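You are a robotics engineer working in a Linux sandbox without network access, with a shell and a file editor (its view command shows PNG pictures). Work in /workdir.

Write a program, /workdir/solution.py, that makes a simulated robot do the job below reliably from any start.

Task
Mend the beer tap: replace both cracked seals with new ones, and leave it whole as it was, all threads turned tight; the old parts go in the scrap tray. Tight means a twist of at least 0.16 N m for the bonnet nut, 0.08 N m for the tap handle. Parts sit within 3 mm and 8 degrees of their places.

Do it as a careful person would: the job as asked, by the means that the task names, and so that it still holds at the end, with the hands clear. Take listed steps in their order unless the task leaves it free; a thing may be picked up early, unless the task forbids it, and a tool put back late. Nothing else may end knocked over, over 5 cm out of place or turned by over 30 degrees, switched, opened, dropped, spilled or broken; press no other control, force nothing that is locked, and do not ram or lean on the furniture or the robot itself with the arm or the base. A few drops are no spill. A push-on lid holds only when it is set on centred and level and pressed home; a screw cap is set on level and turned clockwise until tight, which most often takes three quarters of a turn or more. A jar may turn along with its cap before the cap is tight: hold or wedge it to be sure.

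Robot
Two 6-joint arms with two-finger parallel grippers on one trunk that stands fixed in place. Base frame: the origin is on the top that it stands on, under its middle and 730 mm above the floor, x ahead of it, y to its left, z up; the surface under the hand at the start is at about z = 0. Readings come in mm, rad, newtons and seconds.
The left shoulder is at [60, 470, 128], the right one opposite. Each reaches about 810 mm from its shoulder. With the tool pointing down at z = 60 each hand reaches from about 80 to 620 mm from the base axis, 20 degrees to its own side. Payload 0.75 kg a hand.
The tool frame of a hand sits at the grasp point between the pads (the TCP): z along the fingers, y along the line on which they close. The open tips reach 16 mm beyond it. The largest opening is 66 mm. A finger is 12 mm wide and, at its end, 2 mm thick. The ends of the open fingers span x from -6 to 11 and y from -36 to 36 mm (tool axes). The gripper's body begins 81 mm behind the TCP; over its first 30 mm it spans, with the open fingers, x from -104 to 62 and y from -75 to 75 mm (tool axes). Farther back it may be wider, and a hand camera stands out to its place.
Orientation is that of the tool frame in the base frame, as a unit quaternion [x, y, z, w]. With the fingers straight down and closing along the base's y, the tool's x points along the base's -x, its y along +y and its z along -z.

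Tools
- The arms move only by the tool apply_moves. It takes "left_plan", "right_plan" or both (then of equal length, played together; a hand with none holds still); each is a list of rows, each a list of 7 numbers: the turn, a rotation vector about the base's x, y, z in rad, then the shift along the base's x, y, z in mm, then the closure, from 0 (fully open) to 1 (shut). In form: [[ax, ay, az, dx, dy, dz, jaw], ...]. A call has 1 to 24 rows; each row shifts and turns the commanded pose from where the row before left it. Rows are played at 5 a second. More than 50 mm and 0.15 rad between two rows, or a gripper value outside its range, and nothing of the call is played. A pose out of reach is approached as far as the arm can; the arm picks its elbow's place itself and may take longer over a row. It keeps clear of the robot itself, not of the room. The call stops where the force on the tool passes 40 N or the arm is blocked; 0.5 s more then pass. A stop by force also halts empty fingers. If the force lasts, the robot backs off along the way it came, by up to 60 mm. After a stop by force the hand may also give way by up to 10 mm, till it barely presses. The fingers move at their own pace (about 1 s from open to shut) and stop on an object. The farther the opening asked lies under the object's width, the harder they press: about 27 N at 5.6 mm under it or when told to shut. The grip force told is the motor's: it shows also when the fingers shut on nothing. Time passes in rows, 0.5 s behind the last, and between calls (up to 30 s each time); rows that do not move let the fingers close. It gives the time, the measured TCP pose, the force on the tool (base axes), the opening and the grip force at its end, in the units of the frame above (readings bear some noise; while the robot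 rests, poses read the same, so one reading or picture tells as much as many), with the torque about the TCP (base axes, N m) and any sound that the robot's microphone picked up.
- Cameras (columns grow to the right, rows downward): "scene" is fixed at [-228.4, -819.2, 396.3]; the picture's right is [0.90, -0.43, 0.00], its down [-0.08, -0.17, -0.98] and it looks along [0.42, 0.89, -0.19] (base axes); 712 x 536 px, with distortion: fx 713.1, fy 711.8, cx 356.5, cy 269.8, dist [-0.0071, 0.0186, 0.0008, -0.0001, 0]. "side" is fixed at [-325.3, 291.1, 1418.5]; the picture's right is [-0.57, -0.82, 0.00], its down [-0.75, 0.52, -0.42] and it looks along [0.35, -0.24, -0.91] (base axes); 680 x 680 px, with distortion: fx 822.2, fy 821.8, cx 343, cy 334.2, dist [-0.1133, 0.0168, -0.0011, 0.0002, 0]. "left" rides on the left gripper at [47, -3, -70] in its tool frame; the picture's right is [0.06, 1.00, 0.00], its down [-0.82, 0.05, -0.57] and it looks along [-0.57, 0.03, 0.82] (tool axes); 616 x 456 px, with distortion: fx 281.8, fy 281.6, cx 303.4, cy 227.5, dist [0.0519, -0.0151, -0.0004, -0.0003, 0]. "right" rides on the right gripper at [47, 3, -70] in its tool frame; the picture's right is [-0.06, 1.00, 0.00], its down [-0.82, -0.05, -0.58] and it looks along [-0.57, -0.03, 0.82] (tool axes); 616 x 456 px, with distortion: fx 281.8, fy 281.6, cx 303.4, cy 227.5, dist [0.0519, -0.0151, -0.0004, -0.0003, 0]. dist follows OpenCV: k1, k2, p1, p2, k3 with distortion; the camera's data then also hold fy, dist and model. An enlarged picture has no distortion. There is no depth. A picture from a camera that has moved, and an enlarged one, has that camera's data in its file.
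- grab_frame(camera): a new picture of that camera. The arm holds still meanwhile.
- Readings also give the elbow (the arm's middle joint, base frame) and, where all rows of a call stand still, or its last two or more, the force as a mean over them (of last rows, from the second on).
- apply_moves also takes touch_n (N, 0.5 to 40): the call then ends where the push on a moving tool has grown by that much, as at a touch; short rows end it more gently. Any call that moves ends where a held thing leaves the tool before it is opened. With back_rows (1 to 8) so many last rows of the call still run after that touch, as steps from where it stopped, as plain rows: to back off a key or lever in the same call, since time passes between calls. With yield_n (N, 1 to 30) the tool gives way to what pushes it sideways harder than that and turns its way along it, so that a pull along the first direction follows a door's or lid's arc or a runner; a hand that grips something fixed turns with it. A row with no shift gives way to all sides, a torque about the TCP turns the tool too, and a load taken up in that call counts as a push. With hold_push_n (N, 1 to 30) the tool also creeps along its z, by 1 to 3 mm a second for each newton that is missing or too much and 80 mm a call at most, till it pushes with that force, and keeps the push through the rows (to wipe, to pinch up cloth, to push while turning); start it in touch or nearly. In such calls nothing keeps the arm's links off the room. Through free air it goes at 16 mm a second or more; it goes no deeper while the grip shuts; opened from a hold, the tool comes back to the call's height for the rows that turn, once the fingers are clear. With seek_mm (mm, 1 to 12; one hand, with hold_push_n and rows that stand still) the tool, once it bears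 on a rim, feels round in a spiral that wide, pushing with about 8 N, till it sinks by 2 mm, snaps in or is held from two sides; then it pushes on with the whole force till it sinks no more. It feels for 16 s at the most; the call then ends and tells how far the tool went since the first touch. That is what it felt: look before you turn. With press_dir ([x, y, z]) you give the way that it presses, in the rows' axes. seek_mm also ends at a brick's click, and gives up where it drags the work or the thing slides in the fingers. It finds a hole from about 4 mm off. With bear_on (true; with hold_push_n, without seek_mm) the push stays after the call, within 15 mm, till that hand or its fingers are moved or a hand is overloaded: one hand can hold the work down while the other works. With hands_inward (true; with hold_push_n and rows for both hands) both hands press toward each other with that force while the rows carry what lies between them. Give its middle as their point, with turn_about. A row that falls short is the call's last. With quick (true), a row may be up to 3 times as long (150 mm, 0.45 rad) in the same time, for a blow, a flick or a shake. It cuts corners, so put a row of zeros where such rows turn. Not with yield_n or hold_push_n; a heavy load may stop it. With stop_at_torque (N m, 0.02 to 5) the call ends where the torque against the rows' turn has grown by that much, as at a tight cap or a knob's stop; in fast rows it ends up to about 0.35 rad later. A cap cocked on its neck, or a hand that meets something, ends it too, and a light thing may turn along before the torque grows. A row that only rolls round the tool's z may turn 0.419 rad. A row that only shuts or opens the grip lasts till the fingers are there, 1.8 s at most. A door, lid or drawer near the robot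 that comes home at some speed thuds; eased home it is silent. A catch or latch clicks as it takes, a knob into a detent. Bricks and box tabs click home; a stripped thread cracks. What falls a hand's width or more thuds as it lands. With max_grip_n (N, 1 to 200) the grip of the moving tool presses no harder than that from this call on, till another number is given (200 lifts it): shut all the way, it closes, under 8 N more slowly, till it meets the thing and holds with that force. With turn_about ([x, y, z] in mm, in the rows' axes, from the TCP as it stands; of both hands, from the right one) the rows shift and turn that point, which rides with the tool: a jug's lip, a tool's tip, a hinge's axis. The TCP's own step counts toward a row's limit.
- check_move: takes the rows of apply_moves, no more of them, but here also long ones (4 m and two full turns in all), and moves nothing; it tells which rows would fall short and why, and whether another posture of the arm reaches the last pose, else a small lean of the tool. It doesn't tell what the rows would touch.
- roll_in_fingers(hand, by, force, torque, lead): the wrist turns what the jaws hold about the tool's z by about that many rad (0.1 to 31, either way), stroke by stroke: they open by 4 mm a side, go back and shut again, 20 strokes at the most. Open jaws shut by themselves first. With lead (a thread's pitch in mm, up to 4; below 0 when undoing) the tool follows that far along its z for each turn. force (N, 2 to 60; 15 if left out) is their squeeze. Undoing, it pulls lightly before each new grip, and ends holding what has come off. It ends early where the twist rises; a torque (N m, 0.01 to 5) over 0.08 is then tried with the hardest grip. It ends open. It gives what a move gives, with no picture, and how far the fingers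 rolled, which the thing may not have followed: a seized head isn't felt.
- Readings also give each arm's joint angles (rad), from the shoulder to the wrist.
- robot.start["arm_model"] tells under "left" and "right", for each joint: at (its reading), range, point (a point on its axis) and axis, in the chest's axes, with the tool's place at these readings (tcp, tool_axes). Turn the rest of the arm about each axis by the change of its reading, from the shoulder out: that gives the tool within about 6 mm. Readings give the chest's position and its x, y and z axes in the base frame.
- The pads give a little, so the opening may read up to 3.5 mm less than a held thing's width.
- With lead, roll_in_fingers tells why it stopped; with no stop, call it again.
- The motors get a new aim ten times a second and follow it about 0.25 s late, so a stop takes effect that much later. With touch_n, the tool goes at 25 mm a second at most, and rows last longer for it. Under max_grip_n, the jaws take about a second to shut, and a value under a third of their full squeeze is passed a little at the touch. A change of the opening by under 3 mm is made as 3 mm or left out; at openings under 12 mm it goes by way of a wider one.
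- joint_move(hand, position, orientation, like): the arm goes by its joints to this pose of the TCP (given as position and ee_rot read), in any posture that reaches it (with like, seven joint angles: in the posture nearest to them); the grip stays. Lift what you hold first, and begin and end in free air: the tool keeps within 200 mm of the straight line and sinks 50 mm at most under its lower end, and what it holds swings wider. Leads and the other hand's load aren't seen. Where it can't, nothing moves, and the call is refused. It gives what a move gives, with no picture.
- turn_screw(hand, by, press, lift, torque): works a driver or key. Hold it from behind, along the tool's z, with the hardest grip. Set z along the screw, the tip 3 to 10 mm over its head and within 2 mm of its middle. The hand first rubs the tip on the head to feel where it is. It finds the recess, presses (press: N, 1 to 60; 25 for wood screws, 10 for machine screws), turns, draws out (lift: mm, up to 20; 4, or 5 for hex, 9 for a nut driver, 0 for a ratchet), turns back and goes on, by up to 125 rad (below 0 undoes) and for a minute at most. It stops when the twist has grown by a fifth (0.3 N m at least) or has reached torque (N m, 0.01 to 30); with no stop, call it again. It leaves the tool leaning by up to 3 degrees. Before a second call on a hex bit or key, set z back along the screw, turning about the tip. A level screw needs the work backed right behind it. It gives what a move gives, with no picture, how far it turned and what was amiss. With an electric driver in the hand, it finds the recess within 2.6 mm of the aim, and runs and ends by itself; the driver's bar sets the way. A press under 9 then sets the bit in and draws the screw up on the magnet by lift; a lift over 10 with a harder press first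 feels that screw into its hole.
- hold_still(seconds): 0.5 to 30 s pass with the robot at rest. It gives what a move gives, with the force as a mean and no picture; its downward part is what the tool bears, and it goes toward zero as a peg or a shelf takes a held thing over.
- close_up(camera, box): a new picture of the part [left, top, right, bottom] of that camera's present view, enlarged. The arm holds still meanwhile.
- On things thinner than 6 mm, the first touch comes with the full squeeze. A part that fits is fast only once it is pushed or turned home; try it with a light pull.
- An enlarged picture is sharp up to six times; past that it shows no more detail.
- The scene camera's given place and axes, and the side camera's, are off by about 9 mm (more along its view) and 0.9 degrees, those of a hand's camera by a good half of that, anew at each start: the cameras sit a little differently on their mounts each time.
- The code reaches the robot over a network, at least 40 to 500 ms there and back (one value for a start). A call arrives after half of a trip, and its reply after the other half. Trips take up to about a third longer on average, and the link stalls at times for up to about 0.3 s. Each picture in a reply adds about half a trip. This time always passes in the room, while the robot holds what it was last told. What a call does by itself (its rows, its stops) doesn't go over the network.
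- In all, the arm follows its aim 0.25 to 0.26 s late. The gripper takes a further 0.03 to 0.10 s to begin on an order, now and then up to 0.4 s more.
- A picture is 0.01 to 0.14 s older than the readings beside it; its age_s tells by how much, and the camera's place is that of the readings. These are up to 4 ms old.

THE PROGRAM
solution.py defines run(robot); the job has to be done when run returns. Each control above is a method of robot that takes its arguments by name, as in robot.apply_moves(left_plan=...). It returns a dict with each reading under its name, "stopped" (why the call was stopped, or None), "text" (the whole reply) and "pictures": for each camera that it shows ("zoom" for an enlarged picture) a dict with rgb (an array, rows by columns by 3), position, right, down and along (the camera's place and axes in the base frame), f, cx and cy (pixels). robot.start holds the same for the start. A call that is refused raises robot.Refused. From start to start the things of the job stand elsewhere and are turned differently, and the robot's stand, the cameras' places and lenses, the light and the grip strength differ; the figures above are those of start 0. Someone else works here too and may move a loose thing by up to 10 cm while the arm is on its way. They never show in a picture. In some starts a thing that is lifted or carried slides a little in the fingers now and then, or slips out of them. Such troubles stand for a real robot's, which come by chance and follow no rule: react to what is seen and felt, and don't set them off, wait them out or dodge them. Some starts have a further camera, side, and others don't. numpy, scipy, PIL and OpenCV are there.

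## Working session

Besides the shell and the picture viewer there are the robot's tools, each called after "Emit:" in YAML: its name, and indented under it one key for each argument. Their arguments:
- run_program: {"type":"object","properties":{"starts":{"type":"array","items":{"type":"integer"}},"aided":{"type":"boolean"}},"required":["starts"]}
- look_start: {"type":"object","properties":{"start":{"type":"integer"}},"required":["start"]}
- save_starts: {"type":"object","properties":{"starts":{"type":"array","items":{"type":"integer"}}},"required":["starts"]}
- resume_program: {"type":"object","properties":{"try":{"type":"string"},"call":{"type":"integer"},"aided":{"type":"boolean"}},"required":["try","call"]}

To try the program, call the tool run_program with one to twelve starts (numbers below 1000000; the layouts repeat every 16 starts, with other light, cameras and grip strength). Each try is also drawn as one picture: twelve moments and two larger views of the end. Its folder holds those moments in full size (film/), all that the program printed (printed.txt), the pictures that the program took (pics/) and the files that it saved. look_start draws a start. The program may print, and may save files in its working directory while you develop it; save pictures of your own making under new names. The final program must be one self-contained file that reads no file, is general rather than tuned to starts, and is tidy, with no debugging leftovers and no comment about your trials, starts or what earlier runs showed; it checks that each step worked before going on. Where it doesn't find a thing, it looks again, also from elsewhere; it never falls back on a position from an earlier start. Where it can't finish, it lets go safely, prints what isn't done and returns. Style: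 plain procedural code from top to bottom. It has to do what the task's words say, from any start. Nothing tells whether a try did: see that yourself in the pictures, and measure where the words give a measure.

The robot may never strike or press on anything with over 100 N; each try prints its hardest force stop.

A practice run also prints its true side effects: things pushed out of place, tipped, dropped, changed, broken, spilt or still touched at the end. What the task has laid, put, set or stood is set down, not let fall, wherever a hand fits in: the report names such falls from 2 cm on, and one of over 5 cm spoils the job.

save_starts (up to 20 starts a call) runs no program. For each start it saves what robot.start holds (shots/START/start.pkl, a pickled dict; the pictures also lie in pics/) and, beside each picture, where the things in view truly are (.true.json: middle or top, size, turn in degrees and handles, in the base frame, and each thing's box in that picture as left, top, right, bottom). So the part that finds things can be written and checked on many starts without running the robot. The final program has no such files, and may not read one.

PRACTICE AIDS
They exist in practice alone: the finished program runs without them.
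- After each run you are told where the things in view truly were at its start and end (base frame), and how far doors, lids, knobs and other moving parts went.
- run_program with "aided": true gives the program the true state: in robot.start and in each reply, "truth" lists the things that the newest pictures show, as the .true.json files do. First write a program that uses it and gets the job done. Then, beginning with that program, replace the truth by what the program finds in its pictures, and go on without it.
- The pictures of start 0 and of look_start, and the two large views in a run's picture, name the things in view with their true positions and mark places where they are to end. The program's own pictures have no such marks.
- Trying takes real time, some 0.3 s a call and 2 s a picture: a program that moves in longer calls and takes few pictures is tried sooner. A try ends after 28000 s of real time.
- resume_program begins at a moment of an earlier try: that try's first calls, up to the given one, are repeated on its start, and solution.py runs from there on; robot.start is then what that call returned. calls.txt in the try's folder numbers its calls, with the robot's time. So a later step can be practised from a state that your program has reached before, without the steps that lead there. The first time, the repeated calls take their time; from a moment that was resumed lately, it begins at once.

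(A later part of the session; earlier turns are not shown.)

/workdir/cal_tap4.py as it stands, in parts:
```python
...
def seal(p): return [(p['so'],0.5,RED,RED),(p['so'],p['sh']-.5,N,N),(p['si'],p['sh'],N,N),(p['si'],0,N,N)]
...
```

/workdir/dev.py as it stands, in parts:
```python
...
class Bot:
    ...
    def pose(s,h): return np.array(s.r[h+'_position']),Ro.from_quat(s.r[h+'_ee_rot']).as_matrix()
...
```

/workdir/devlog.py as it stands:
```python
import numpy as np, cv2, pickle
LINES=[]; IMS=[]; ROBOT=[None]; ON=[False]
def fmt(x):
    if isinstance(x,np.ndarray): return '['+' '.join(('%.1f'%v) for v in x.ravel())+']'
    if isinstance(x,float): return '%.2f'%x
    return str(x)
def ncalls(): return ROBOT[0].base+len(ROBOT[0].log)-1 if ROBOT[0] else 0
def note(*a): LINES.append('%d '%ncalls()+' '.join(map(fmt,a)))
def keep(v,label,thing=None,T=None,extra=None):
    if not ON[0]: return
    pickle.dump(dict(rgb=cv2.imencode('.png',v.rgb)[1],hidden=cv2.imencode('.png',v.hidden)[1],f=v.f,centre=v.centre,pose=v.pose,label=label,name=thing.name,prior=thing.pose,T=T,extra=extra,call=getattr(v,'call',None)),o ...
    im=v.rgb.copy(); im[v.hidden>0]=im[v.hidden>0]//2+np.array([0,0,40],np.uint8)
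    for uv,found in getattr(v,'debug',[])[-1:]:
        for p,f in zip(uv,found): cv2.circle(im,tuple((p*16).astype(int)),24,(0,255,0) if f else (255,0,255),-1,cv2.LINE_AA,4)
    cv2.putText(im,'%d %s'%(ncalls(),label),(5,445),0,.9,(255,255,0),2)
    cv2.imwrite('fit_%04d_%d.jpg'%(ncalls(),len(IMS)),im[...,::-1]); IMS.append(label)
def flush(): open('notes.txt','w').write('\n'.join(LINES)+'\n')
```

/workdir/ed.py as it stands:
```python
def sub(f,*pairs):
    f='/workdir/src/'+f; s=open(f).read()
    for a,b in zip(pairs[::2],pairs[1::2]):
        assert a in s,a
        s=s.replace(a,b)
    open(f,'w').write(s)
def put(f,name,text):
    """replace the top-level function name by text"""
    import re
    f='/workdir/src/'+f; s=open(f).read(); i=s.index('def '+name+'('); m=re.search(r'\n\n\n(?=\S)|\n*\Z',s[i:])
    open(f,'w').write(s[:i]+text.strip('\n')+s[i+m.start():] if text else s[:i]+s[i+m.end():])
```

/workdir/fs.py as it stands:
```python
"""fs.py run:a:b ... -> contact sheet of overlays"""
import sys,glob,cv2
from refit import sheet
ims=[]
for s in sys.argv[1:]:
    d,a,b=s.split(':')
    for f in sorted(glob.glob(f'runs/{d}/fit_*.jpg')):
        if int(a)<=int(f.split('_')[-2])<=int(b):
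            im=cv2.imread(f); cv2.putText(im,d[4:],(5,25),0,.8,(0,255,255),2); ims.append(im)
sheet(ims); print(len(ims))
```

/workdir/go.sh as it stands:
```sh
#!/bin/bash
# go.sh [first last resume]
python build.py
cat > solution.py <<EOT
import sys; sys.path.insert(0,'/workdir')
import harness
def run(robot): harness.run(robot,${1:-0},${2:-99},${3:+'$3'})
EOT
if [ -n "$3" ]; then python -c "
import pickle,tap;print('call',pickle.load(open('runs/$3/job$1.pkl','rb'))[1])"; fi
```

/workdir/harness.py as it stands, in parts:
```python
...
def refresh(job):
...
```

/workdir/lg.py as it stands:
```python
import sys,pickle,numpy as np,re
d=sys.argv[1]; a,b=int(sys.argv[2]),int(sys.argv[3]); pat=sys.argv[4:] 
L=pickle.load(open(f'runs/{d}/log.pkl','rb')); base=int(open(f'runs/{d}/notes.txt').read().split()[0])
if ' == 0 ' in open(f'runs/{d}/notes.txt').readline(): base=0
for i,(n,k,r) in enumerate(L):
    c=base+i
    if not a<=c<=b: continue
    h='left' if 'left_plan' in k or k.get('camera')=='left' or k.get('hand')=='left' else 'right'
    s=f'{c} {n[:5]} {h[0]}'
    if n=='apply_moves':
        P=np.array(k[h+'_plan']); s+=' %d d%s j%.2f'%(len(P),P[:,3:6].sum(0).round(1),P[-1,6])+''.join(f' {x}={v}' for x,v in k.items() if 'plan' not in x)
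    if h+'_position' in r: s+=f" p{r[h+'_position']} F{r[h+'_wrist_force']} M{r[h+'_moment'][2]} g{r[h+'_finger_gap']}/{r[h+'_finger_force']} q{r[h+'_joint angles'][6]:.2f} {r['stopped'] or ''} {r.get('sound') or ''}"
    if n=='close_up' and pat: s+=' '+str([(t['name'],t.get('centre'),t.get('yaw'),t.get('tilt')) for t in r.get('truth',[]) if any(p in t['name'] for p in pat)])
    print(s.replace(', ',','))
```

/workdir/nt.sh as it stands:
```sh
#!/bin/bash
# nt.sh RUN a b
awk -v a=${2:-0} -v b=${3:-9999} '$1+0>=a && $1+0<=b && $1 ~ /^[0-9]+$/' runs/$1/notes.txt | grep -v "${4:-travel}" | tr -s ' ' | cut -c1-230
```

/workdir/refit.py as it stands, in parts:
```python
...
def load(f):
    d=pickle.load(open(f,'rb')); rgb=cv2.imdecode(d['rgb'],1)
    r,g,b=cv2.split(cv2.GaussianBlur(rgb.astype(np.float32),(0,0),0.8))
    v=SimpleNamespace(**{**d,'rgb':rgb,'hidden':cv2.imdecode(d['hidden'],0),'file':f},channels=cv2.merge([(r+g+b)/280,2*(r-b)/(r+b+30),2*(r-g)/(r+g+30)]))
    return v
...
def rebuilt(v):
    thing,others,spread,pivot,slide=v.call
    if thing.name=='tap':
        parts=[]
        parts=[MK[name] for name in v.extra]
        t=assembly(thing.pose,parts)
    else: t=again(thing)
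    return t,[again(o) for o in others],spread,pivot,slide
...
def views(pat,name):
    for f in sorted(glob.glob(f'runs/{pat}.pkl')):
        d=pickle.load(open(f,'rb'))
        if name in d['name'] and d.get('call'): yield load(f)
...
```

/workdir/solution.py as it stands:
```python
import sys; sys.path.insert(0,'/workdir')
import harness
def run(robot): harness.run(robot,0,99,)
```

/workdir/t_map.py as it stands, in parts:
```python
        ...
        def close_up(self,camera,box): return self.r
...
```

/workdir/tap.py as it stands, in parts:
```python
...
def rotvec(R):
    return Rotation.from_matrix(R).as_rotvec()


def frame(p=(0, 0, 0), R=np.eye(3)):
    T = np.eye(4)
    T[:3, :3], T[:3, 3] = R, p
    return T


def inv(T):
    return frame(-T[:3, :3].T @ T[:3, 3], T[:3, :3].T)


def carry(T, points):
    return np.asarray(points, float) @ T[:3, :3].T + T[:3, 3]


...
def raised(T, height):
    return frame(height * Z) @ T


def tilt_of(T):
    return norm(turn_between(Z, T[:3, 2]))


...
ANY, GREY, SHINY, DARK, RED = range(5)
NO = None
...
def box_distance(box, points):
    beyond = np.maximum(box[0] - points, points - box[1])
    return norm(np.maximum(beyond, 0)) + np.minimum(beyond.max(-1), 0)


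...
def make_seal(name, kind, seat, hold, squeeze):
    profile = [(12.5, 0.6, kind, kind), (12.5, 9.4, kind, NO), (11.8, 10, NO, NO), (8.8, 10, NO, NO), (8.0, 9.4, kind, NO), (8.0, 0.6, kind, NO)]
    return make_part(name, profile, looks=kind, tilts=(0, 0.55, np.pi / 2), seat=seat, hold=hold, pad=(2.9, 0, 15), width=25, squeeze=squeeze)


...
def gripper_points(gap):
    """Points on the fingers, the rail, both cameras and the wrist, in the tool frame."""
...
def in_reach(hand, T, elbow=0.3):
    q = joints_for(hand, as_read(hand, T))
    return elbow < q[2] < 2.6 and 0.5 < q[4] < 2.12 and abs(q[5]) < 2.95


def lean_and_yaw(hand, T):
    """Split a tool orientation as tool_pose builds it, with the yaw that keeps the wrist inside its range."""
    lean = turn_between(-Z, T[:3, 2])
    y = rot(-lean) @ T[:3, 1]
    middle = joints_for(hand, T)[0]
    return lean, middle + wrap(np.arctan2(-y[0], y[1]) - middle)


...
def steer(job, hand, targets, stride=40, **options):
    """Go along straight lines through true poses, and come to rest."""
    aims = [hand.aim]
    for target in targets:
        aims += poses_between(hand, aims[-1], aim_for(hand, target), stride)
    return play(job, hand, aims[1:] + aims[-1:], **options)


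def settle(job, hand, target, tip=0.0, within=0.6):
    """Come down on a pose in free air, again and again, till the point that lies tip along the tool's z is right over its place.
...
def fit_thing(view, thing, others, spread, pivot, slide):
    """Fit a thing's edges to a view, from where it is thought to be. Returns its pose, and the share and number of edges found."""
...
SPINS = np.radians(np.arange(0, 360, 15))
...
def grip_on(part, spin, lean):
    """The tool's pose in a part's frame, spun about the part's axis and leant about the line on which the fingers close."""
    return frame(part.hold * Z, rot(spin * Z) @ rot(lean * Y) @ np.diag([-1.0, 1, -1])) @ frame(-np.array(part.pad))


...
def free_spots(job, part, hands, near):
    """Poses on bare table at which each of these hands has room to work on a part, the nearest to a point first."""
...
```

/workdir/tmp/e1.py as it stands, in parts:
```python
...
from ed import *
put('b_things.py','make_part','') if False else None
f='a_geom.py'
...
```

View /workdir/tmp/m.png

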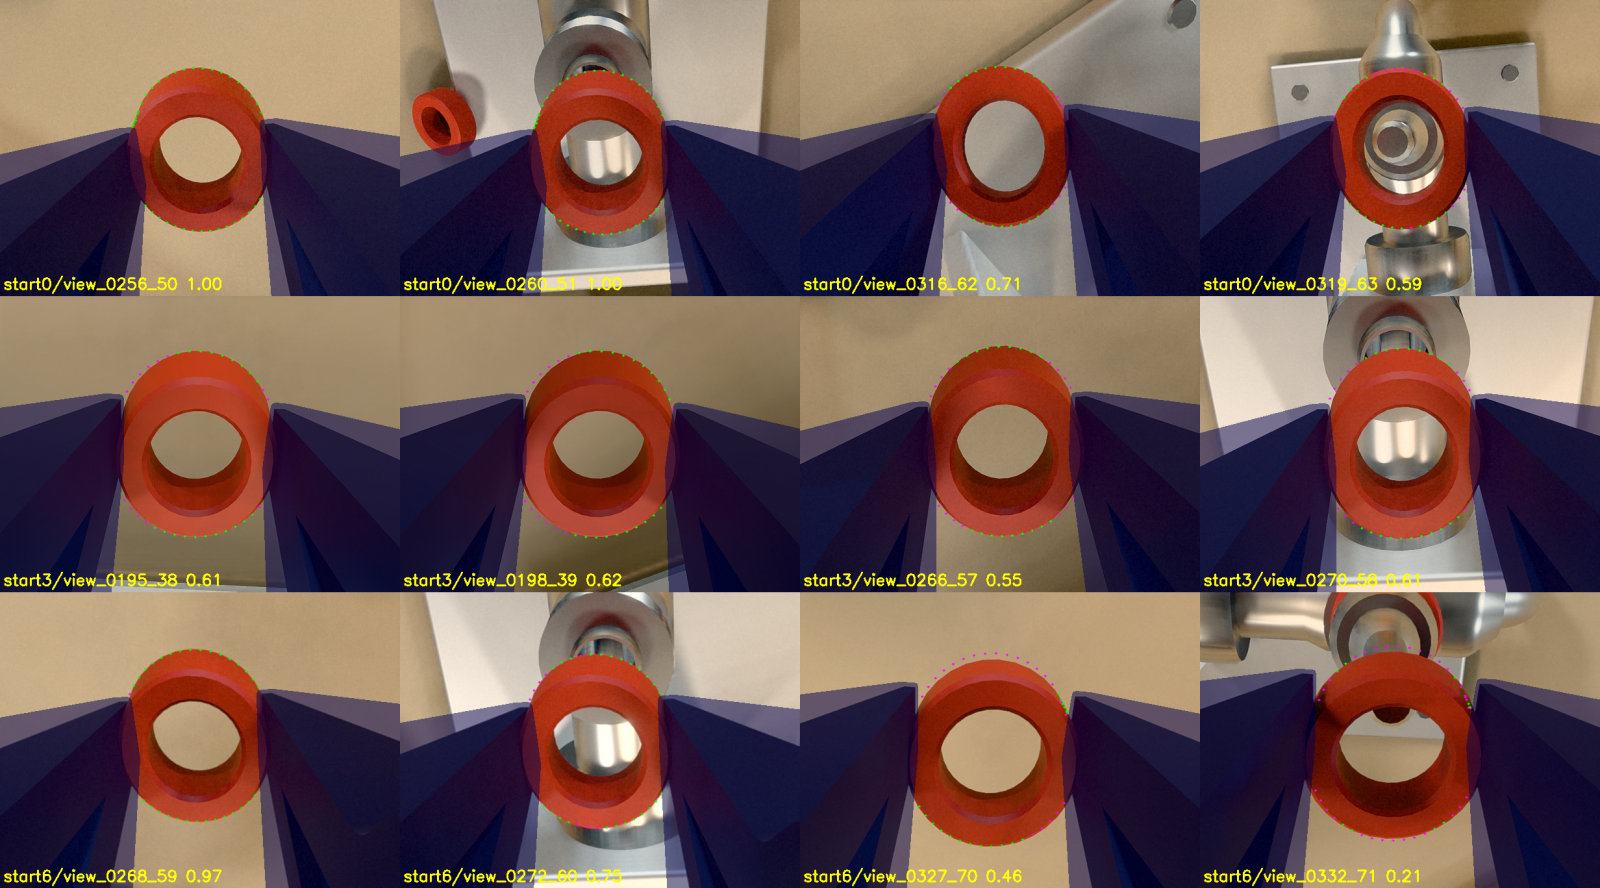

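```bash
cd /workdir; for s in 0 3 6; do grep -A14 "TAKE.*cracked" runs/047_start$s/notes.txt | grep " gap\|TAKE\|in hand" | tr -s ' ' | tr '\n' ';' | cut -c1-500; echo; done; for s in 0 1 10; do grep -A14 "TAKE.*cracked" runs/044_start$s/notes.txt | grep " gap" | tr -s ' ' | tr '\n' ';' ; done; echo
cat > tmp/scan.py <<'EOT'
import sys; sys.path.insert(0,'/workdir')
from refit import *
V=[v for v in views('047_start*/view_*','seal') if 'loose' not in v.label and v.call[2][1]==0.03]
R,H=12.5,10
se=tap.seen_edges
def seen(view,thing,others=()):
    e=se(view,thing,others); e[:,0]*=thing.sx; return e
tap.seen_edges=seen
for v in V:
    L=pickle.load(open(v.file.rsplit('/',1)[0]+'/log.pkl','rb')); c=int(v.file.split('_')[-2]); h=L[c][1]['camera']
    r=[x[2] for x in L[:c] if h+'_finger_gap' in x[2]][-1]
    D=RED if 'new' in v.name else DARK
    prof=[(R,0.6,D,D),(R,H-.6,D,NO),(R-.7,H,NO,NO),(8.7,H,NO,NO),(8,H-.6,D,NO),(8,.6,D,NO)]
    best=[]
    for sy in (0.76,0.8,0.84,0.88,0.92,0.96,1):
      for sx in (1,1.03,1.06):
        t,oth,sp,pv,sl=rebuilt(v); t.lathes=[(prof,frame())]; t.squash=sy; t.sx=sx
        T,s,n=fit_thing(v,t,oth,[0.008,0.2,0.001,2,0.4,2],pv,sl); best.append((round(s,2),sy,sx,(T[:3,3]-t.pose[:3,3]).round(1).tolist(),round(np.degrees(rotvec(t.pose[:3,:3].T@T[:3,:3])[1]))))
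    best.sort(reverse=True)
    print(v.file[9:-4],v.name[6:9],h[0],r[h+'_finger_gap'],r[h+'_finger_force'],best[0],[b[:3] for b in best[1:3]])
EOT
python tmp/scan.py | sed 's/np.float64//g'
```

```text
154 TAKE right upper cracked seal;166 gap 23.90;168 in hand [3.6 0.0 19.9] [0.0 1.4 -0.0];203 TAKE right lower cracked seal;216 gap 22.70;218 in hand [6.7 0.0 19.3] [0.0 25.0 -0.0];

152 TAKE right upper cracked seal;167 gap 22.60;169 in hand [3.0 0.0 20.3] [0.0 1.9 -0.0];222 TAKE right lower cracked seal;237 gap 22.60;239 in hand [3.6 0.0 17.3] [-0.0 0.8 0.0];

154 TAKE right upper cracked seal;169 gap 24.50;171 in hand [2.1 0.0 18.7] [0.0 1.4 -0.0];206 TAKE right lower cracked seal;218 gap 19.90;227 TAKE right lower cracked seal;243 gap 24.10;245 in hand [2.4 0.1 20.2] [-0.0 1.2 0.0];

160 gap 24.50;206 gap 24.90;160 gap 24.60;205 gap 24.40;162 gap 24.20;210 gap 23.40;
start0/view_0168_31 cra r 23.9 10.0 ((0.83), 1, 1, [-0.4, -0.0, -1.2], 2) [((0.73), 1, 1.03), ((0.62), 0.96, 1)]
start0/view_0171_32 cra r 23.9 10.7 ((0.9), 1, 1, [0.1, 0.1, -0.0], 0) [((0.77), 1, 1.03), ((0.75), 0.96, 1)]
start0/view_0218_44 cra r 22.7 11.9 ((0.84), 1, 1.03, [-0.0, -0.9, -0.2], 2) [((0.81), 1, 1), ((0.7), 1, 1.06)]
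start0/view_0223_45 cra r 22.7 11.1 ((0.52), 1, 1, [-0.1, 0.2, 0.1], 0) [((0.52), 0.96, 1), ((0.5), 1, 1.03)]
start0/view_0256_50 new r 21.1 1.6 ((0.97), 0.88, 1, [-0.4, 0.4, 0.2], -1) [((0.94), 0.92, 1.06), ((0.94), 0.92, 1.03)]
start0/view_0260_51 new r 21.1 2.2 ((0.94), 0.92, 1.06, [1.3, -0.2, -2.7], 2) [((0.94), 0.88, 1.03), ((0.94), 0.88, 1)]
start0/view_0316_62 new r 21.8 2.1 ((0.87), 0.88, 1, [-0.0, -0.3, -0.3], -1) [((0.77), 0.92, 1.06), ((0.71), 0.88, 1.03)]
start0/view_0319_63 new r 21.8 2.2 ((0.94), 0.88, 1, [-0.1, -0.0, 0.6], -1) [((0.88), 0.88, 1.03), ((0.83), 0.92, 1.06)]
start3/view_0169_32 cra r 22.6 9.8 ((0.97), 1, 1.03, [0.1, -0.0, -2.0], 3) [((0.94), 1, 1), ((0.86), 0.96, 1)]
start3/view_0172_33 cra r 22.6 10.1 ((0.92), 1, 1, [0.1, 0.1, -0.0], 0) [((0.82), 1, 1.03), ((0.74), 0.96, 1)]
start3/view_0195_38 new l 21.8 2.3 ((1.0), 0.88, 1.03, [0.2, 0.2, -1.2], 4) [((0.91), 0.88, 1), ((0.82), 0.84, 1)]
start3/view_0198_39 new l 21.8 2.2 ((1.0), 0.88, 1.03, [0.4, 0.3, -0.7], 2) [((0.92), 0.88, 1), ((0.82), 0.84, 1)]
start3/view_0239_51 cra r 22.6 13.7 ((0.81), 1, 1.03, [-0.2, 0.1, -1.2], 2) [((0.77), 1, 1), ((0.68), 0.96, 1)]
start3/view_0243_52 cra r 22.6 14.5 ((0.85), 1, 1.03, [0.6, 0.2, -1.3], 2) [((0.82), 1, 1), ((0.7), 0.96, 1)]
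start3/view_0266_57 new r 21.1 2.9 ((0.97), 0.84, 1, [-0.3, 0.2, 0.1], 0) [((0.92), 0.88, 1.03), ((0.88), 0.88, 1.06)]
start3/view_0270_58 new r 21.1 2.8 ((0.98), 0.88, 1.06, [1.5, 0.0, -3.0], 2) [((0.97), 0.84, 1), ((0.88), 0.84, 1.03)]
start6/view_0171_34 cra r 24.5 10.1 ((0.86), 1, 1, [0.4, -0.0, -1.3], 1) [((0.76), 1, 1.03), ((0.68), 0.96, 1)]
start6/view_0174_35 cra r 24.5 9.5 ((0.9), 1, 1, [0.1, -0.0, -0.1], 0) [((0.81), 1, 1.03), ((0.71), 0.96, 1)]
start6/view_0245_54 cra r 24.1 13.7 ((0.77), 1, 1, [0.0, 0.0, -1.1], 1) [((0.73), 1, 1.03), ((0.68), 0.96, 1)]
start6/view_0248_55 cra r 24.1 14.1 ((0.86), 1, 1.03, [0.3, -0.6, -1.6], 1) [((0.73), 0.96, 1), ((0.72), 1, 1)]
start6/view_0268_59 new r 20.6 1.9 ((1.0), 0.88, 1, [-0.7, -0.2, -0.4], 0) [((0.98), 0.92, 1.03), ((0.87), 0.92, 1)]
start6/view_0272_60 new r 20.6 1.6 ((0.97), 0.88, 1, [-0.5, 0.1, 1.0], 1) [((0.94), 0.92, 1.03), ((0.82), 0.88, 1.03)]
start6/view_0327_70 new l 22.0 0.6 ((0.94), 0.96, 1.03, [3.2, 0.3, -4.2], 1) [((0.89), 0.96, 1), ((0.73), 0.92, 1)]
start6/view_0332_71 new l 22.8 7.4 ((0.94), 1, 1, [-0.1, 1.8, -2.9], 3) [((0.82), 1, 1.03), ((0.66), 0.96, 1)]
```

```bash
cd /workdir; python lg.py 047_start6 216 219; python lg.py 047_start6 241 244; python lg.py 047_start6 322 332 "new seal" | cut -c1-200; ./nt.sh 047_start6 355 371; python fs.py 047_start6:358:371 047_start0:340:352 047_start6:408:418
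```

```text
216 apply r 8 d[-1.3  0.5 -7.9] j0.38 p[279.3,-52.6,109.3] F[0.8,1.8,4.2] M0.01 g41.3/0.0 q1.11  
217 apply r 2 d[0. 0. 0.] j1.00 max_grip_n=12 p[279.2,-52.6,106.3] F[-2.5,-4.2,0.8] M0.03 g19.9/9.7 q1.11  
218 apply r 2 d[0. 0. 0.] j1.00 max_grip_n=12 p[279.1,-52.6,106.3] F[0.5,0.7,3.3] M0.0 g19.9/9.7 q1.11  
219 apply r 5 d[-0.2 -0.2 40. ] j1.00 p[275.8,-52.9,131.9] F[-4.1,-7.1,-2.5] M-0.03 g0.0/6.5 q1.12 stopped in row 5 (right hand): the held thing left the tool; the commanded pose is now the measured one 
241 apply r 9 d[-0.2  0.3  0.4] j0.38 p[279.4,-52.1,109.5] F[1.0,3.0,4.8] M-0.03 g40.9/0.1 q1.10  
242 apply r 2 d[0. 0. 0.] j1.00 max_grip_n=12 p[278.7,-52.7,106.9] F[3.0,5.0,5.0] M0.02 g24.1/14.2 q1.11  
243 apply r 2 d[0. 0. 0.] j1.00 max_grip_n=12 p[278.7,-52.6,106.9] F[2.6,6.0,5.7] M0.0 g24.1/13.9 q1.11  
244 apply r 6 d[-0.6 -0.4 40.5] j1.00 p[278.0,-53.6,134.4] F[0.9,1.1,-6.6] M-0.01 g24.1/13.7 q1.11  
322 apply l 2 d[0. 0. 0.] j0.50 max_grip_n=200 p[310.1,286.9,16.8] F[3.2,-1.8,3.4] M-0.08 g32.5/0.1 q0.59  
323 apply l 2 d[0. 0. 0.] j0.68 max_grip_n=200 p[310.2,287.0,16.4] F[5.2,-3.6,5.5] M-0.08 g19.9/2.7 q0.59  
324 apply l 2 d[0. 0. 0.] j0.50 max_grip_n=200 p[310.3,287.5,16.2] F[2.6,-1.8,2.7] M0.03 g32.9/0.0 q0.59  
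325 apply l 2 d[0. 0. 0.] j0.67 max_grip_n=200 p[309.4,287.9,16.3] F[-1.4,0.7,3.4] M-0.02 g21.3/5.2 q0.59  
326 apply l 7 d[-1.2  1.5 51.1] j0.67 p[305.0,290.0,60.8] F[0.8,-0.7,-7.3] M0.08 g22.0/0.6 q0.61  
327 close l [('new seal',[302.0,288.0,47.0],-67.0,1),('new seal',[274.0,-51.0,93.0],-22.0,0)]
328 apply l 20 d[ -31.1 -334.7  106.2] j0.67 p[280.6,-46.9,167.6] F[-9.5,21.9,-8.0] M-0.03 g22.0/0.7 q2.79  
329 apply l 9 d[0. 0. 0.] j0.67 p[279.6,-47.1,154.1] F[8.2,-21.5,3.1] M0.04 g22.8/7.3 q2.79  
330 apply l 12 d[-0.7  0.1 16.8] j0.67 p[279.4,-49.2,170.6] F[11.3,-28.5,7.1] M0.02 g22.8/7.5 q2.80  
331 apply l 9 d[-0.6  1.4  0. ] j0.67 p[277.7,-46.3,171.1] F[12.4,-28.5,7.1] M0.01 g22.8/7.4 q2.80  
332 close l [('new seal',[275.0,-47.0,158.0],22.0,2),('new seal',[274.0,-51.0,93.0],-22.0,0)]
358 settled 2 [-0.3 -1.1 3.3] lag [-3.9 -2.9 7.7] elbow 0.92 [1.7 -0.3 0.0]
359 part bonnet nut 0.86 [0.4 0.3 -2.2] [1.2 -1.3 0.0]
359 in hand [-1.5 0.1 26.5] [-0.2 1.3 0.0]
360 tap right 0.90 239 [1.7 0.1 2.2] [-0.1 0.1 0.1]
370 settled 9 [0.3 0.1 0.8] lag [-3.4 -0.9 -2.8] elbow 1.04 [0.2 0.0 -0.1]
371 down 2.00 [4.2 2.2 20.2] 18.30
371 TROUBLE the bonnet nut doesn't go down on its thread
5
```

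View /workdir/tmp/m.png

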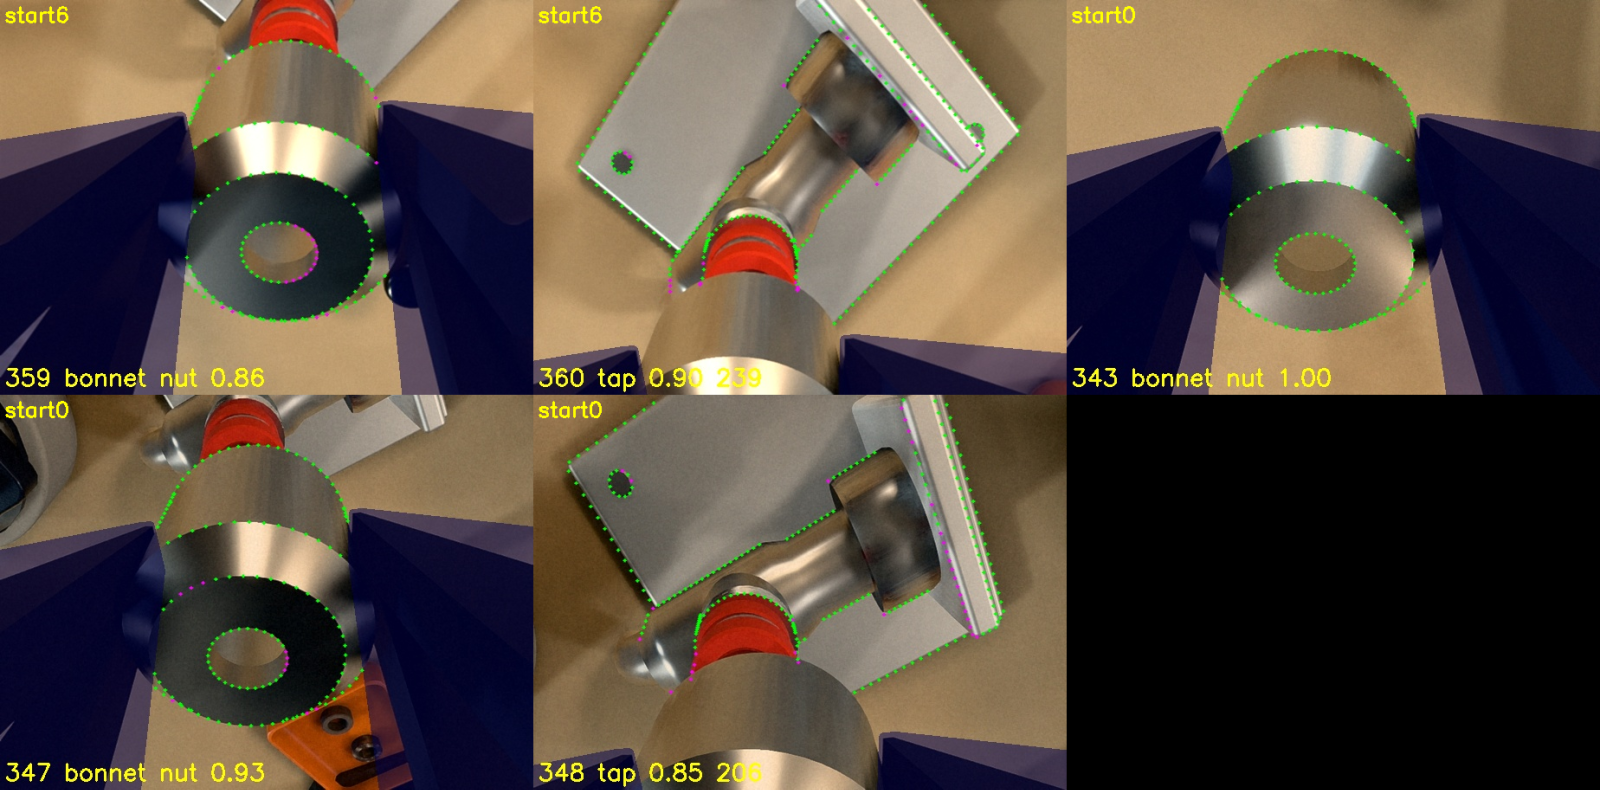

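```bash
cd /workdir; python lg.py 047_start6 355 374 lever | cut -c1-170;  python lg.py 047_start0 346 354 lever | cut -c1-170; ./nt.sh 047_start0 346 353
```

```text
355 apply r 12 d[-24.5  38.5 -12.2] j1.00 p[278.4,-50.2,183.6] F[1.9,2.9,3.1] M-0.03 g36.0/32.6 q-2.79  
356 apply r 9 d[0. 0. 0.] j1.00 p[279.5,-49.9,182.1] F[2.6,5.5,4.2] M0.04 g36.0/32.6 q-2.80  
357 apply r 10 d[-1.3 -0.6  3. ] j1.00 p[278.9,-48.5,175.7] F[10.3,17.3,2.5] M0.03 g36.0/33.4 q-2.80  
358 apply r 11 d[-0.8 -1.6  9.4] j1.00 p[277.5,-50.0,182.8] F[9.5,18.6,4.2] M0.06 g36.0/32.1 q-2.80  
359 close r [('tap lever',[275.0,-50.0,109.0],-90.0,0)]
360 close r [('tap lever',[275.0,-50.0,109.0],-90.0,0)]
361 apply r 8 d[ -1.6  -0.5 -35.4] j1.00 p[275.3,-52.1,154.9] F[6.3,10.3,3.7] M0.01 g36.0/32.6 q-2.80  
362 apply r 9 d[ 0.2  0.5 -5.5] j1.00 p[275.8,-51.8,152.7] F[3.2,6.1,2.7] M-0.01 g36.0/32.7 q-2.80  
363 apply r 9 d[-0.   0.4 -3.3] j1.00 p[276.0,-51.8,150.3] F[3.7,4.7,3.9] M0.03 g36.0/33.0 q-2.80  
364 apply r 9 d[-0.1  0.4 -1. ] j1.00 p[274.7,-51.1,150.2] F[0.8,1.8,3.1] M0.0 g36.0/32.1 q-2.80  
365 apply r 9 d[ 0.5  0.  -0.9] j1.00 p[275.9,-51.6,148.2] F[3.5,4.8,3.2] M0.01 g36.0/32.9 q-2.80  
366 apply r 9 d[-0.1  0.3  0.1] j1.00 p[275.7,-51.0,150.6] F[2.2,2.6,3.6] M-0.01 g36.0/32.7 q-2.80  
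367 apply r 9 d[ 0.  -0.  -1.2] j1.00 p[276.1,-50.5,150.3] F[0.3,1.8,3.0] M-0.02 g36.0/32.7 q-2.80  
368 apply r 9 d[-0.2 -0.3 -1. ] j1.00 p[276.8,-51.2,148.3] F[1.1,0.2,3.6] M0.0 g36.0/32.7 q-2.81  
369 apply r 9 d[-0.5  0.1  0. ] j1.00 p[274.8,-51.9,145.6] F[3.7,6.0,3.2] M-0.01 g36.0/32.8 q-2.80  
370 apply r 10 d[0.5 0.4 1.8] j1.00 p[275.4,-51.0,147.6] F[2.8,4.4,3.2] M-0.03 g36.0/32.9 q-2.80  
371 apply r 9 d[  0.2  -0.  -31.6] j1.00 p[279.2,-49.5,134.7] F[1.9,2.8,21.5] M0.0 g36.0/32.9 q-2.79  
372 apply l 2 d[0. 0. 0.] j0.25 max_grip_n=200 p[232.6,367.4,217.5] F[-0.9,1.6,-2.5] M0.0 g49.7/0.1 q0.57  
373 apply l 6 d[-1.8  5.4 68.4] j0.25 p[228.9,373.3,283.8] F[-5.3,1.5,-6.9] M0.09 g49.7/0.0 q0.53  
374 apply r 9 d[ 2.   2.  77.2] j1.00 p[277.2,-48.7,183.9] F[-4.7,-6.5,-5.6] M0.02 g36.0/33.2 q-2.79  
346 apply r 9 d[0. 0. 0.] j1.00 p[125.5,-47.8,183.4] F[0.4,3.8,4.8] M0.0 g37.2/26.3 q-2.79  
347 close r [('tap lever',[125.0,-50.0,109.0],-94.0,0)]
348 close r [('tap lever',[125.0,-50.0,109.0],-94.0,0)]
349 apply r 8 d[ -2.5  -1.4 -36.3] j1.00 p[123.1,-48.2,144.0] F[2.6,12.7,5.0] M-0.03 g37.2/27.1 q-2.79  
350 apply r 10 d[-0.4 -0.6  3.1] j1.00 p[122.8,-49.8,146.8] F[1.6,8.1,1.4] M-0.02 g37.2/26.7 q-2.80  
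351 apply r 10 d[-0.2  0.2  0.7] j1.00 p[122.2,-48.7,148.3] F[0.8,8.9,2.9] M0.02 g37.2/26.7 q-2.80  
352 apply r 10 d[  0.1  -0.3 -32.1] j1.00 p[123.2,-48.0,126.7] F[0.9,5.6,13.2] M-0.03 g37.2/26.9 q-2.80  
353 apply l 2 d[0. 0. 0.] j0.25 max_grip_n=200 p[233.6,363.3,212.2] F[0.1,0.6,-1.2] M-0.03 g49.6/0.0 q0.58  
354 apply l 5 d[ 0.4  0.7 59.8] j0.25 p[233.3,365.1,268.7] F[-5.2,2.5,-9.0] M0.01 g49.6/0.1 q0.56  
346 settled 0 [-1.2 -0.4 3.2] lag [-3.6 1.1 -7.3] elbow 1.16 [1.3 1.7 -0.1]
347 part bonnet nut 0.93 [-0.0 -0.0 -0.1] [0.0 -0.1 0.0]
347 in hand [-0.3 0.1 25.6] [-0.2 0.1 0.0]
348 tap right 0.85 206 [2.0 1.2 1.9] [-1.6 -0.5 0.2]
351 settled 2 [-0.0 -0.4 -0.2] lag [-4.1 0.4 -3.6] elbow 1.30 [0.6 0.4 0.1]
352 down 2.00 [1.1 1.8 12.6] 10.30
352 TROUBLE the bonnet nut doesn't go down on its thread
```

```bash
cd /workdir; python - <<'EOT'
from ed import *
sub('b_things.py','''    profile = [(12.5, 0.6, kind, kind), (12.5, 9.4, kind, NO), (11.8, 10, NO, NO), (8.8, 10, NO, NO), (8.0, 9.4, kind, NO), (8.0, 0.6, kind, NO)]''',
'''    bore = RED if kind == RED else NO
    profile = [(12.5, 0.6, kind, kind), (12.5, 9.4, kind, NO), (11.8, 10, NO, NO), (8.8, 10, NO, NO), (8.0, 9.4, bore, NO), (8.0, 0.6, bore, NO)]''')
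EOT
./go.sh 10 11 047_start6; cat >> solution.py <<'EOT'
import tap,numpy as np
from tap import *
def lower(job,hand,goal,height,force):
    part=hand.held
    settle(job,hand,raised(goal,height)@hand.grip,carry(inv(hand.grip),part.bounds[0][0,2]*Z)[2],0.5)
    free=hand.push
    for step in [height,*np.arange(height-4,-10,-4)]:
        if step<height: steer(job,hand,[raised(goal,step)@hand.grip],4)
        r=job.robot.close_up(camera=hand.name,box=[0,0,616,456])
        print(step,(carry(part.pose,19.7*Z)-job.tap.pose[:3,3]+[275,-50,0]).round(1),round(np.degrees(tilt_of(part.pose)),1),round(hand.push-free,1),[(*t['centre'],t['tilt']) for t in r['truth'] if any(k in t['name'] for k in('nut','lever','new seal'))])
        if hand.push>free+12: break
    raise ValueError
tap.lower=lower
EOT
```

```text
call 341
```

Emit:
resume_program:
  try: "047_start6"
  call: 341
  aided: true

```text
start 6: the program crashed; ended at 648 s after 0 calls; force stops 0; side effects: none; picture: runs/048_start6/film.png
truly, at the start (base frame, mm): new seal middle [304.0, 284.0, 5.0], turned -72.0 degrees; tap lever middle [275.0, -50.0, 109.0], turned -90.0 degrees; new seal middle [174.0, 6.0, 5.0], turned -10.0 degrees; bonnet nut middle [275.0, -50.0, 103.0], turned -90.0 degrees; tap handle middle [275.0, -50.0, 175.0], turned -90.0 degrees; tap scrap top [292.0, -284.0, 4.0], turned -63.0 degrees; spares block middle [190.0, 137.0, 8.0], turned -55.0 degrees; scrap tray middle [292.0, -284.0, 13.0], turned -63.0 degrees; leaflet middle [535.0, -81.0, 133.0], turned -76.0 degrees
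truly, at the end (base frame, mm): new seal middle [275.0, -51.0, 113.0], turned 25.0 degrees; tap lever middle [275.0, -50.0, 109.0], turned -90.0 degrees; new seal middle [274.0, -51.0, 93.0], turned -22.0 degrees; bonnet nut middle [361.0, -169.0, 20.0], turned -104.0 degrees; tap handle middle [220.0, -168.0, 35.0], turned -157.0 degrees; cracked seal middle [276.0, -248.0, 9.0], turned -145.0 degrees; cracked seal middle [288.0, -283.0, 9.0], turned -89.0 degrees; tap scrap top [292.0, -284.0, 4.0], turned -63.0 degrees; spares block middle [190.0, 137.0, 8.0], turned -55.0 degrees; leaflet middle [535.0, -81.0, 133.0], turned -76.0 degrees; scrap tray middle [292.0, -284.0, 13.0], turned -63.0 degrees
Traceback (most recent call last):
  File "/workdir/tap.py", line 1512, in run
    job = begin(robot)
  File "/workdir/tap.py", line 1443, in begin
    job = SimpleNamespace(robot=robot, hands=[make_hand(robot, "left", 1), make_hand(robot, "right", -1)], robot_body=make_robot(),
                                              ~~~~~~~~~^^^^^^^^^^^^^^^^^^
  File "/workdir/tap.py", line 385, in make_hand
    lens = robot.start["pictures"][name]
           ~~~~~~~~~~~~~~~~~~~~~~~^^^^^^
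KeyError: 'left'
```

```bash
cd /workdir; cat >> solution.py <<'EOT'
def run(robot): harness.run(robot,10,11,'047_start6')
EOT
```

```text
(no output)
```

Emit:
resume_program:
  try: "047_start6"
  call: 341
  aided: true

```text
start 6: the program ran to its end; ended at 726 s after 48 calls; force stops 0; side effects: tap bonnet is still touched; picture: runs/049_start6/film.png
truly, at the start (base frame, mm): new seal middle [304.0, 284.0, 5.0], turned -72.0 degrees; tap lever middle [275.0, -50.0, 109.0], turned -90.0 degrees; new seal middle [174.0, 6.0, 5.0], turned -10.0 degrees; bonnet nut middle [275.0, -50.0, 103.0], turned -90.0 degrees; tap handle middle [275.0, -50.0, 175.0], turned -90.0 degrees; tap scrap top [292.0, -284.0, 4.0], turned -63.0 degrees; spares block middle [190.0, 137.0, 8.0], turned -55.0 degrees; scrap tray middle [292.0, -284.0, 13.0], turned -63.0 degrees; leaflet middle [535.0, -81.0, 133.0], turned -76.0 degrees
truly, at the end (base frame, mm): new seal middle [275.0, -50.0, 113.0], turned 26.0 degrees; tap lever middle [275.0, -50.0, 110.0], turned -90.0 degrees; new seal middle [274.0, -51.0, 93.0], turned -23.0 degrees; bonnet nut middle [274.0, -48.0, 121.0], turned 120.0 degrees; tap handle middle [220.0, -168.0, 35.0], turned -157.0 degrees; cracked seal middle [276.0, -248.0, 9.0], turned -145.0 degrees; cracked seal middle [288.0, -283.0, 9.0], turned -89.0 degrees; tap scrap top [292.0, -284.0, 4.0], turned -63.0 degrees; spares block middle [190.0, 137.0, 8.0], turned -55.0 degrees; leaflet middle [535.0, -81.0, 133.0], turned -76.0 degrees; scrap tray middle [292.0, -284.0, 13.0], turned -63.0 degrees
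34 [275.8 -49.9 144.5] 0.5 0.0 [(275.0, -51.0, 113.0, 0), (275.0, -50.0, 109.0, 0), (274.0, -51.0, 93.0, 0), (274.0, -50.0, 144.0, 0)]
30 [275.3 -50.3 139.2] 0.5 -1.1 [(275.0, -51.0, 113.0, 0), (275.0, -50.0, 109.0, 0), (274.0, -51.0, 93.0, 0), (274.0, -51.0, 138.0, 0)]
26 [275.2 -50.  136.2] 0.4 0.4 [(275.0, -51.0, 113.0, 0), (275.0, -50.0, 109.0, 0), (274.0, -51.0, 93.0, 0), (273.0, -50.0, 136.0, 0)]
22 [274.9 -50.6 131.7] 0.4 0.1 [(275.0, -51.0, 113.0, 0), (275.0, -50.0, 109.0, 0), (274.0, -51.0, 93.0, 0), (273.0, -51.0, 131.0, 0)]
18 [274.7 -50.2 129.4] 0.4 0.5 [(275.0, -51.0, 113.0, 0), (275.0, -50.0, 109.0, 0), (274.0, -51.0, 93.0, 0), (273.0, -51.0, 129.0, 0)]
14 [274.6 -50.3 126. ] 0.3 1.0 [(275.0, -51.0, 113.0, 0), (275.0, -51.0, 109.0, 0), (274.0, -51.0, 93.0, 0), (273.0, -51.0, 125.0, 0)]
10 [274.5 -50.1 123.2] 0.3 -0.1 [(274.0, -51.0, 113.0, 0), (275.0, -51.0, 109.0, 0), (274.0, -51.0, 93.0, 0), (273.0, -50.0, 122.0, 0)]
6 [275.2 -49.3 121.1] 0.4 4.4 [(274.0, -51.0, 113.0, 0), (275.0, -50.0, 109.0, 0), (274.0, -51.0, 93.0, 0), (273.0, -49.0, 121.0, 0)]
2 [275.8 -48.7 121.2] 0.9 10.3 [(275.0, -50.0, 113.0, 1), (275.0, -50.0, 109.0, 1), (274.0, -51.0, 93.0, 1), (274.0, -49.0, 121.0, 1)]
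-2 [275.8 -48.3 121.3] 1.1 14.4 [(275.0, -50.0, 113.0, 1), (275.0, -50.0, 110.0, 1), (274.0, -51.0, 93.0, 1), (274.0, -48.0, 121.0, 1)]
389 ['341 == 10 screw the bonnet nut tight'] ValueError() Traceback (most recent call last):
  File "/workdir/harness.py", line 13, in run
    note('==',i,name); tap.persist(job,step,part) if step else tap.survey(job); truth(robot)
                       ~~~~~~~~~~~^^^^^^^^^^^^^^^
  File "/workdir/tap.py", line 1491, in persist
    return step(job, part)
  File "/workdir/tap.py", line 1424, in screw_on
    if lower(job, hand, goal, 34 if part is job.nut else 11, 5) > 4:
       ~~~~~^^^^^^^^^^^^^^^^^^^^^^^^^^^^^^^^^^^^^^^^^^^^^^^^^^^
  File "solution.py", line 15, in lower
    raise ValueError
ValueError
```

```bash
cd /workdir; python - <<'EOT'
import pickle
L=pickle.load(open('runs/047_start6/log.pkl','rb'))
for c in (360,361,370,371):
    r=L[c][2]; print(c,L[c][0],list(r.get('pictures',{})),[(t['name'],t.get('centre')) for t in r.get('truth',[])][:9])
print([t for t in L[360][2]['truth'] if 'nut' in t['name']])
EOT
```

```text
360 close_up ['zoom'] [('new seal', [275.0, -51.0, 113.0]), ('tap lever', [275.0, -50.0, 109.0]), ('new seal', [274.0, -51.0, 93.0]), ('bonnet nut', [275.0, -50.0, 176.0]), ('tap handle', [220.0, -168.0, 35.0]), ('tap scrap', None), ('spares block', [190.0, 137.0, 8.0]), ('leaflet', [535.0, -81.0, 133.0]), ('scrap tray', [292.0, -284.0, 13.0])]
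361 apply_moves [] [('new seal', [275.0, -51.0, 113.0]), ('tap lever', [275.0, -50.0, 109.0]), ('new seal', [274.0, -51.0, 93.0]), ('bonnet nut', [273.0, -51.0, 148.0]), ('tap handle', [220.0, -168.0, 35.0]), ('tap scrap', None), ('spares block', [190.0, 137.0, 8.0]), ('leaflet', [535.0, -81.0, 133.0]), ('scrap tray', [292.0, -284.0, 13.0])]
370 apply_moves [] [('new seal', [275.0, -51.0, 113.0]), ('tap lever', [275.0, -50.0, 109.0]), ('new seal', [274.0, -51.0, 93.0]), ('bonnet nut', [273.0, -50.0, 141.0]), ('tap handle', [220.0, -168.0, 35.0]), ('tap scrap', None), ('spares block', [190.0, 137.0, 8.0]), ('leaflet', [535.0, -81.0, 133.0]), ('scrap tray', [292.0, -284.0, 13.0])]
371 apply_moves [] [('new seal', [277.0, -49.0, 113.0]), ('tap lever', [276.0, -50.0, 110.0]), ('new seal', [274.0, -51.0, 93.0]), ('bonnet nut', [276.0, -49.0, 133.0]), ('tap handle', [220.0, -168.0, 35.0]), ('tap scrap', None), ('spares block', [190.0, 137.0, 8.0]), ('leaflet', [535.0, -81.0, 133.0]), ('scrap tray', [292.0, -284.0, 13.0])]
[{'name': 'bonnet nut', 'centre': [275.0, -50.0, 176.0], 'size': [38.0, 38.0, 40.0], 'yaw': 119.0, 'tilt': 1, 'foot_top_z': [156.0, 197.0]}]
```

```bash
cd /workdir; python - <<'EOT'
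import re,glob,numpy as np
for d in sorted(glob.glob('runs/04[47]_start*')):
    D={'left':[],'right':[]}; h='right'
    for l in open(d+'/notes.txt'):
        m=re.search(r'(TAKE|travel) (left|right)',l)
        if m: h=m[2]
        m=re.search(r'settled (\d+) \[(.*?)\] lag \[(.*?)\] elbow (\S+)',l)
        if m and int(m[1])>0:
            miss=np.array(m[2].split(),float); lag=np.array(m[3].split(),float)
            if abs(miss[2])<2: D[h].append((float(m[4]),lag[2]))
    for h,x in D.items():
        if x:
            x=np.array(x); out=[]
            for a,b in zip((0,.6,.9,1.2,1.5,1.9,2.2),(.6,.9,1.2,1.5,1.9,2.2,3)):
                s=x[(x[:,0]>=a)&(x[:,0]<b),1]; out.append('%5.1f±%3.1f'%(s.mean(),s.std()) if len(s) else ' '*9)
            print('%-12s'%d[5:],h[0],*out)
EOT
```

```text
044_start0   l            12.3±0.0                                                  
044_start0   r                      10.8±0.0   1.7±0.5             0.1±0.0          
044_start1   l                       3.5±0.0                                        
044_start1   r             9.8±4.2   7.9±1.9             1.8±0.0   0.7±0.2          
044_start10  l            13.9±0.0   4.8±1.8             1.8±0.0                    
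044_start10  r             8.7±1.4   8.9±5.1             1.9±0.0                    
044_start3   r            14.0±0.0                                                  
044_start9   r                      11.9±0.0                                        
047_start0   l            13.2±0.0                                                  
047_start0   r  -1.2±2.8             5.5±4.6  -5.0±4.1  -4.1±5.3  -6.8±4.0  -0.3±0.0
047_start1   r            14.0±0.0                       3.2±0.0                    
047_start10  l            14.0±0.0   6.8±0.0             2.2±0.1                    
047_start3   l                       5.0±0.0             0.7±0.0                    
047_start3   r             9.8±4.2   7.8±2.0             2.8±0.0             2.4±0.0
047_start6   l            11.7±2.3                                -2.6±0.2          
047_start6   r             8.0±0.0   1.8±6.4  -6.0±0.0  -5.1±3.2   1.5±0.0          
047_start9   r                      12.4±0.0   2.8±0.0   2.0±0.0                    
```

```bash
cd /workdir; cat > off.py <<'EOT'
import pickle,harness,tap,numpy as np
from tap import *
np.set_printoptions(precision=1,suppress=True,linewidth=200)
def getjob(run,i):
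    job,_=pickle.load(open(f'runs/{run}/job{i}.pkl','rb')); harness.refresh(job); return job
def blockers(job,T,gap,skip=()):
    P=carry(T,gripper_points(gap)); o={'table':5*P[:,2].min()}
    for t in [job.tap,job.leaflet,job.tray,job.block,job.robot_body]+job.parts:
        if t not in skip:
            for k,b in enumerate(t.bounds): o[t.name+str(k)]=box_distance(b,carry(inv(t.pose),P)).min()
    return [(k,round(float(v),1)) for k,v in sorted(o.items(),key=lambda x:x[1])[:3]]
EOT
./nt.sh 047_start1 136 142; python - <<'EOT'
from off import *
job=getjob('047_start1',2)
for h in job.hands: print(h.name,[s[:2,3] for s in islice(free_spots(job,job.nut,[h],job.tap.pose[:3,3]+h.side*60*Y),3)])
job=getjob('047_start3',9); seal=job.new[1]; print(seal.pose[:3,3])
res=[]
for h in job.hands:
  for lean in np.radians(range(-48,49,8)):
    for spin in SPINS:
        T=seal.pose@grip_on(seal,spin,lean)
        if in_reach(h,T) and in_reach(h,raised(T,45)):
          for gap in (41,33):
            b=min((blockers(job,raised(T,z),gap,[seal]) for z in (0,15,45)),key=lambda b:b[0][1]); res.append((b[0][1],gap,h.name,np.degrees(np.r_[lean_and_yaw(h,T)]).round().tolist(),b))
for r in sorted(res,reverse=True)[:8]: print(r)
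EOT
```

```text
137 pull 13 6.30 -5.90 37.20
138 pull 17 10.00 -3.90 37.20
141 part bonnet nut 0.96 [0.3 0.2 0.4] [0.1 -0.8 0.0]
141 in hand [1.2 0.2 15.5] [-0.1 0.1 0.0]
141 TROUBLE there is no way to bring the bonnet nut to its place
left [array([120., 130.]), array([130., 130.]), array([130., 120.])]
right [array([ 240., -110.]), array([ 230., -110.]), array([ 240., -120.])]
[83.7 18.4 -0.6]
(-1.3, 41, 'right', [4.0, 7.0, -0.0, 150.0], [('tap2', -1.3), ('robot1', 2.0), ('tap3', 5.1)])
(-1.3, 41, 'left', [4.0, 7.0, -0.0, -210.0], [('tap2', -1.3), ('robot1', 2.0), ('tap3', 5.1)])
(-2.7, 41, 'right', [6.0, 23.0, -0.0, -15.0], [('tap1', -2.7), ('tap4', -2.5), ('lever0', -2.3)])
(-2.7, 41, 'left', [6.0, 23.0, -0.0, -15.0], [('tap1', -2.7), ('tap4', -2.5), ('lever0', -2.3)])
(-2.7, 33, 'right', [6.0, 23.0, -0.0, -15.0], [('tap1', -2.7), ('tap4', -2.5), ('lever0', -2.3)])
(-2.7, 33, 'left', [6.0, 23.0, -0.0, -15.0], [('tap1', -2.7), ('tap4', -2.5), ('lever0', -2.3)])
(-2.9, 33, 'right', [-23.0, 6.0, 0.0, 255.0], [('tap2', -2.9), ('robot1', 1.5), ('lever0', 3.3)])
(-2.9, 33, 'left', [-23.0, 6.0, 0.0, -105.0], [('tap2', -2.9), ('robot1', 1.5), ('lever0', 3.3)])
```

```bash
cd /workdir; python fs.py 047_start3:20:36 047_start1:24:32 047_start9:24:32; grep -h "SURVEY" runs/047_start*/notes.txt
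```

```text
21
29 SURVEY [126.2 -48.0 0.0] -0.86 [array([110., 109.]), array([ 159., -111.])]
29 SURVEY [124.8 3.8 0.0] -1.80 [array([218., 106.]), array([202., -16.])]
28 SURVEY [277.2 49.9 0.0] 0.40 [array([148.,  51.]), array([354., 110.])]
29 SURVEY [178.3 10.1 0.0] -1.36 [array([321., 190.]), array([84., 18.])]
29 SURVEY [273.9 -50.8 0.0] -0.43 [array([173.,   6.]), array([301., 285.])]
29 SURVEY [174.7 -46.5 0.0] 0.49 [array([260., 202.]), array([257., -21.])]
```

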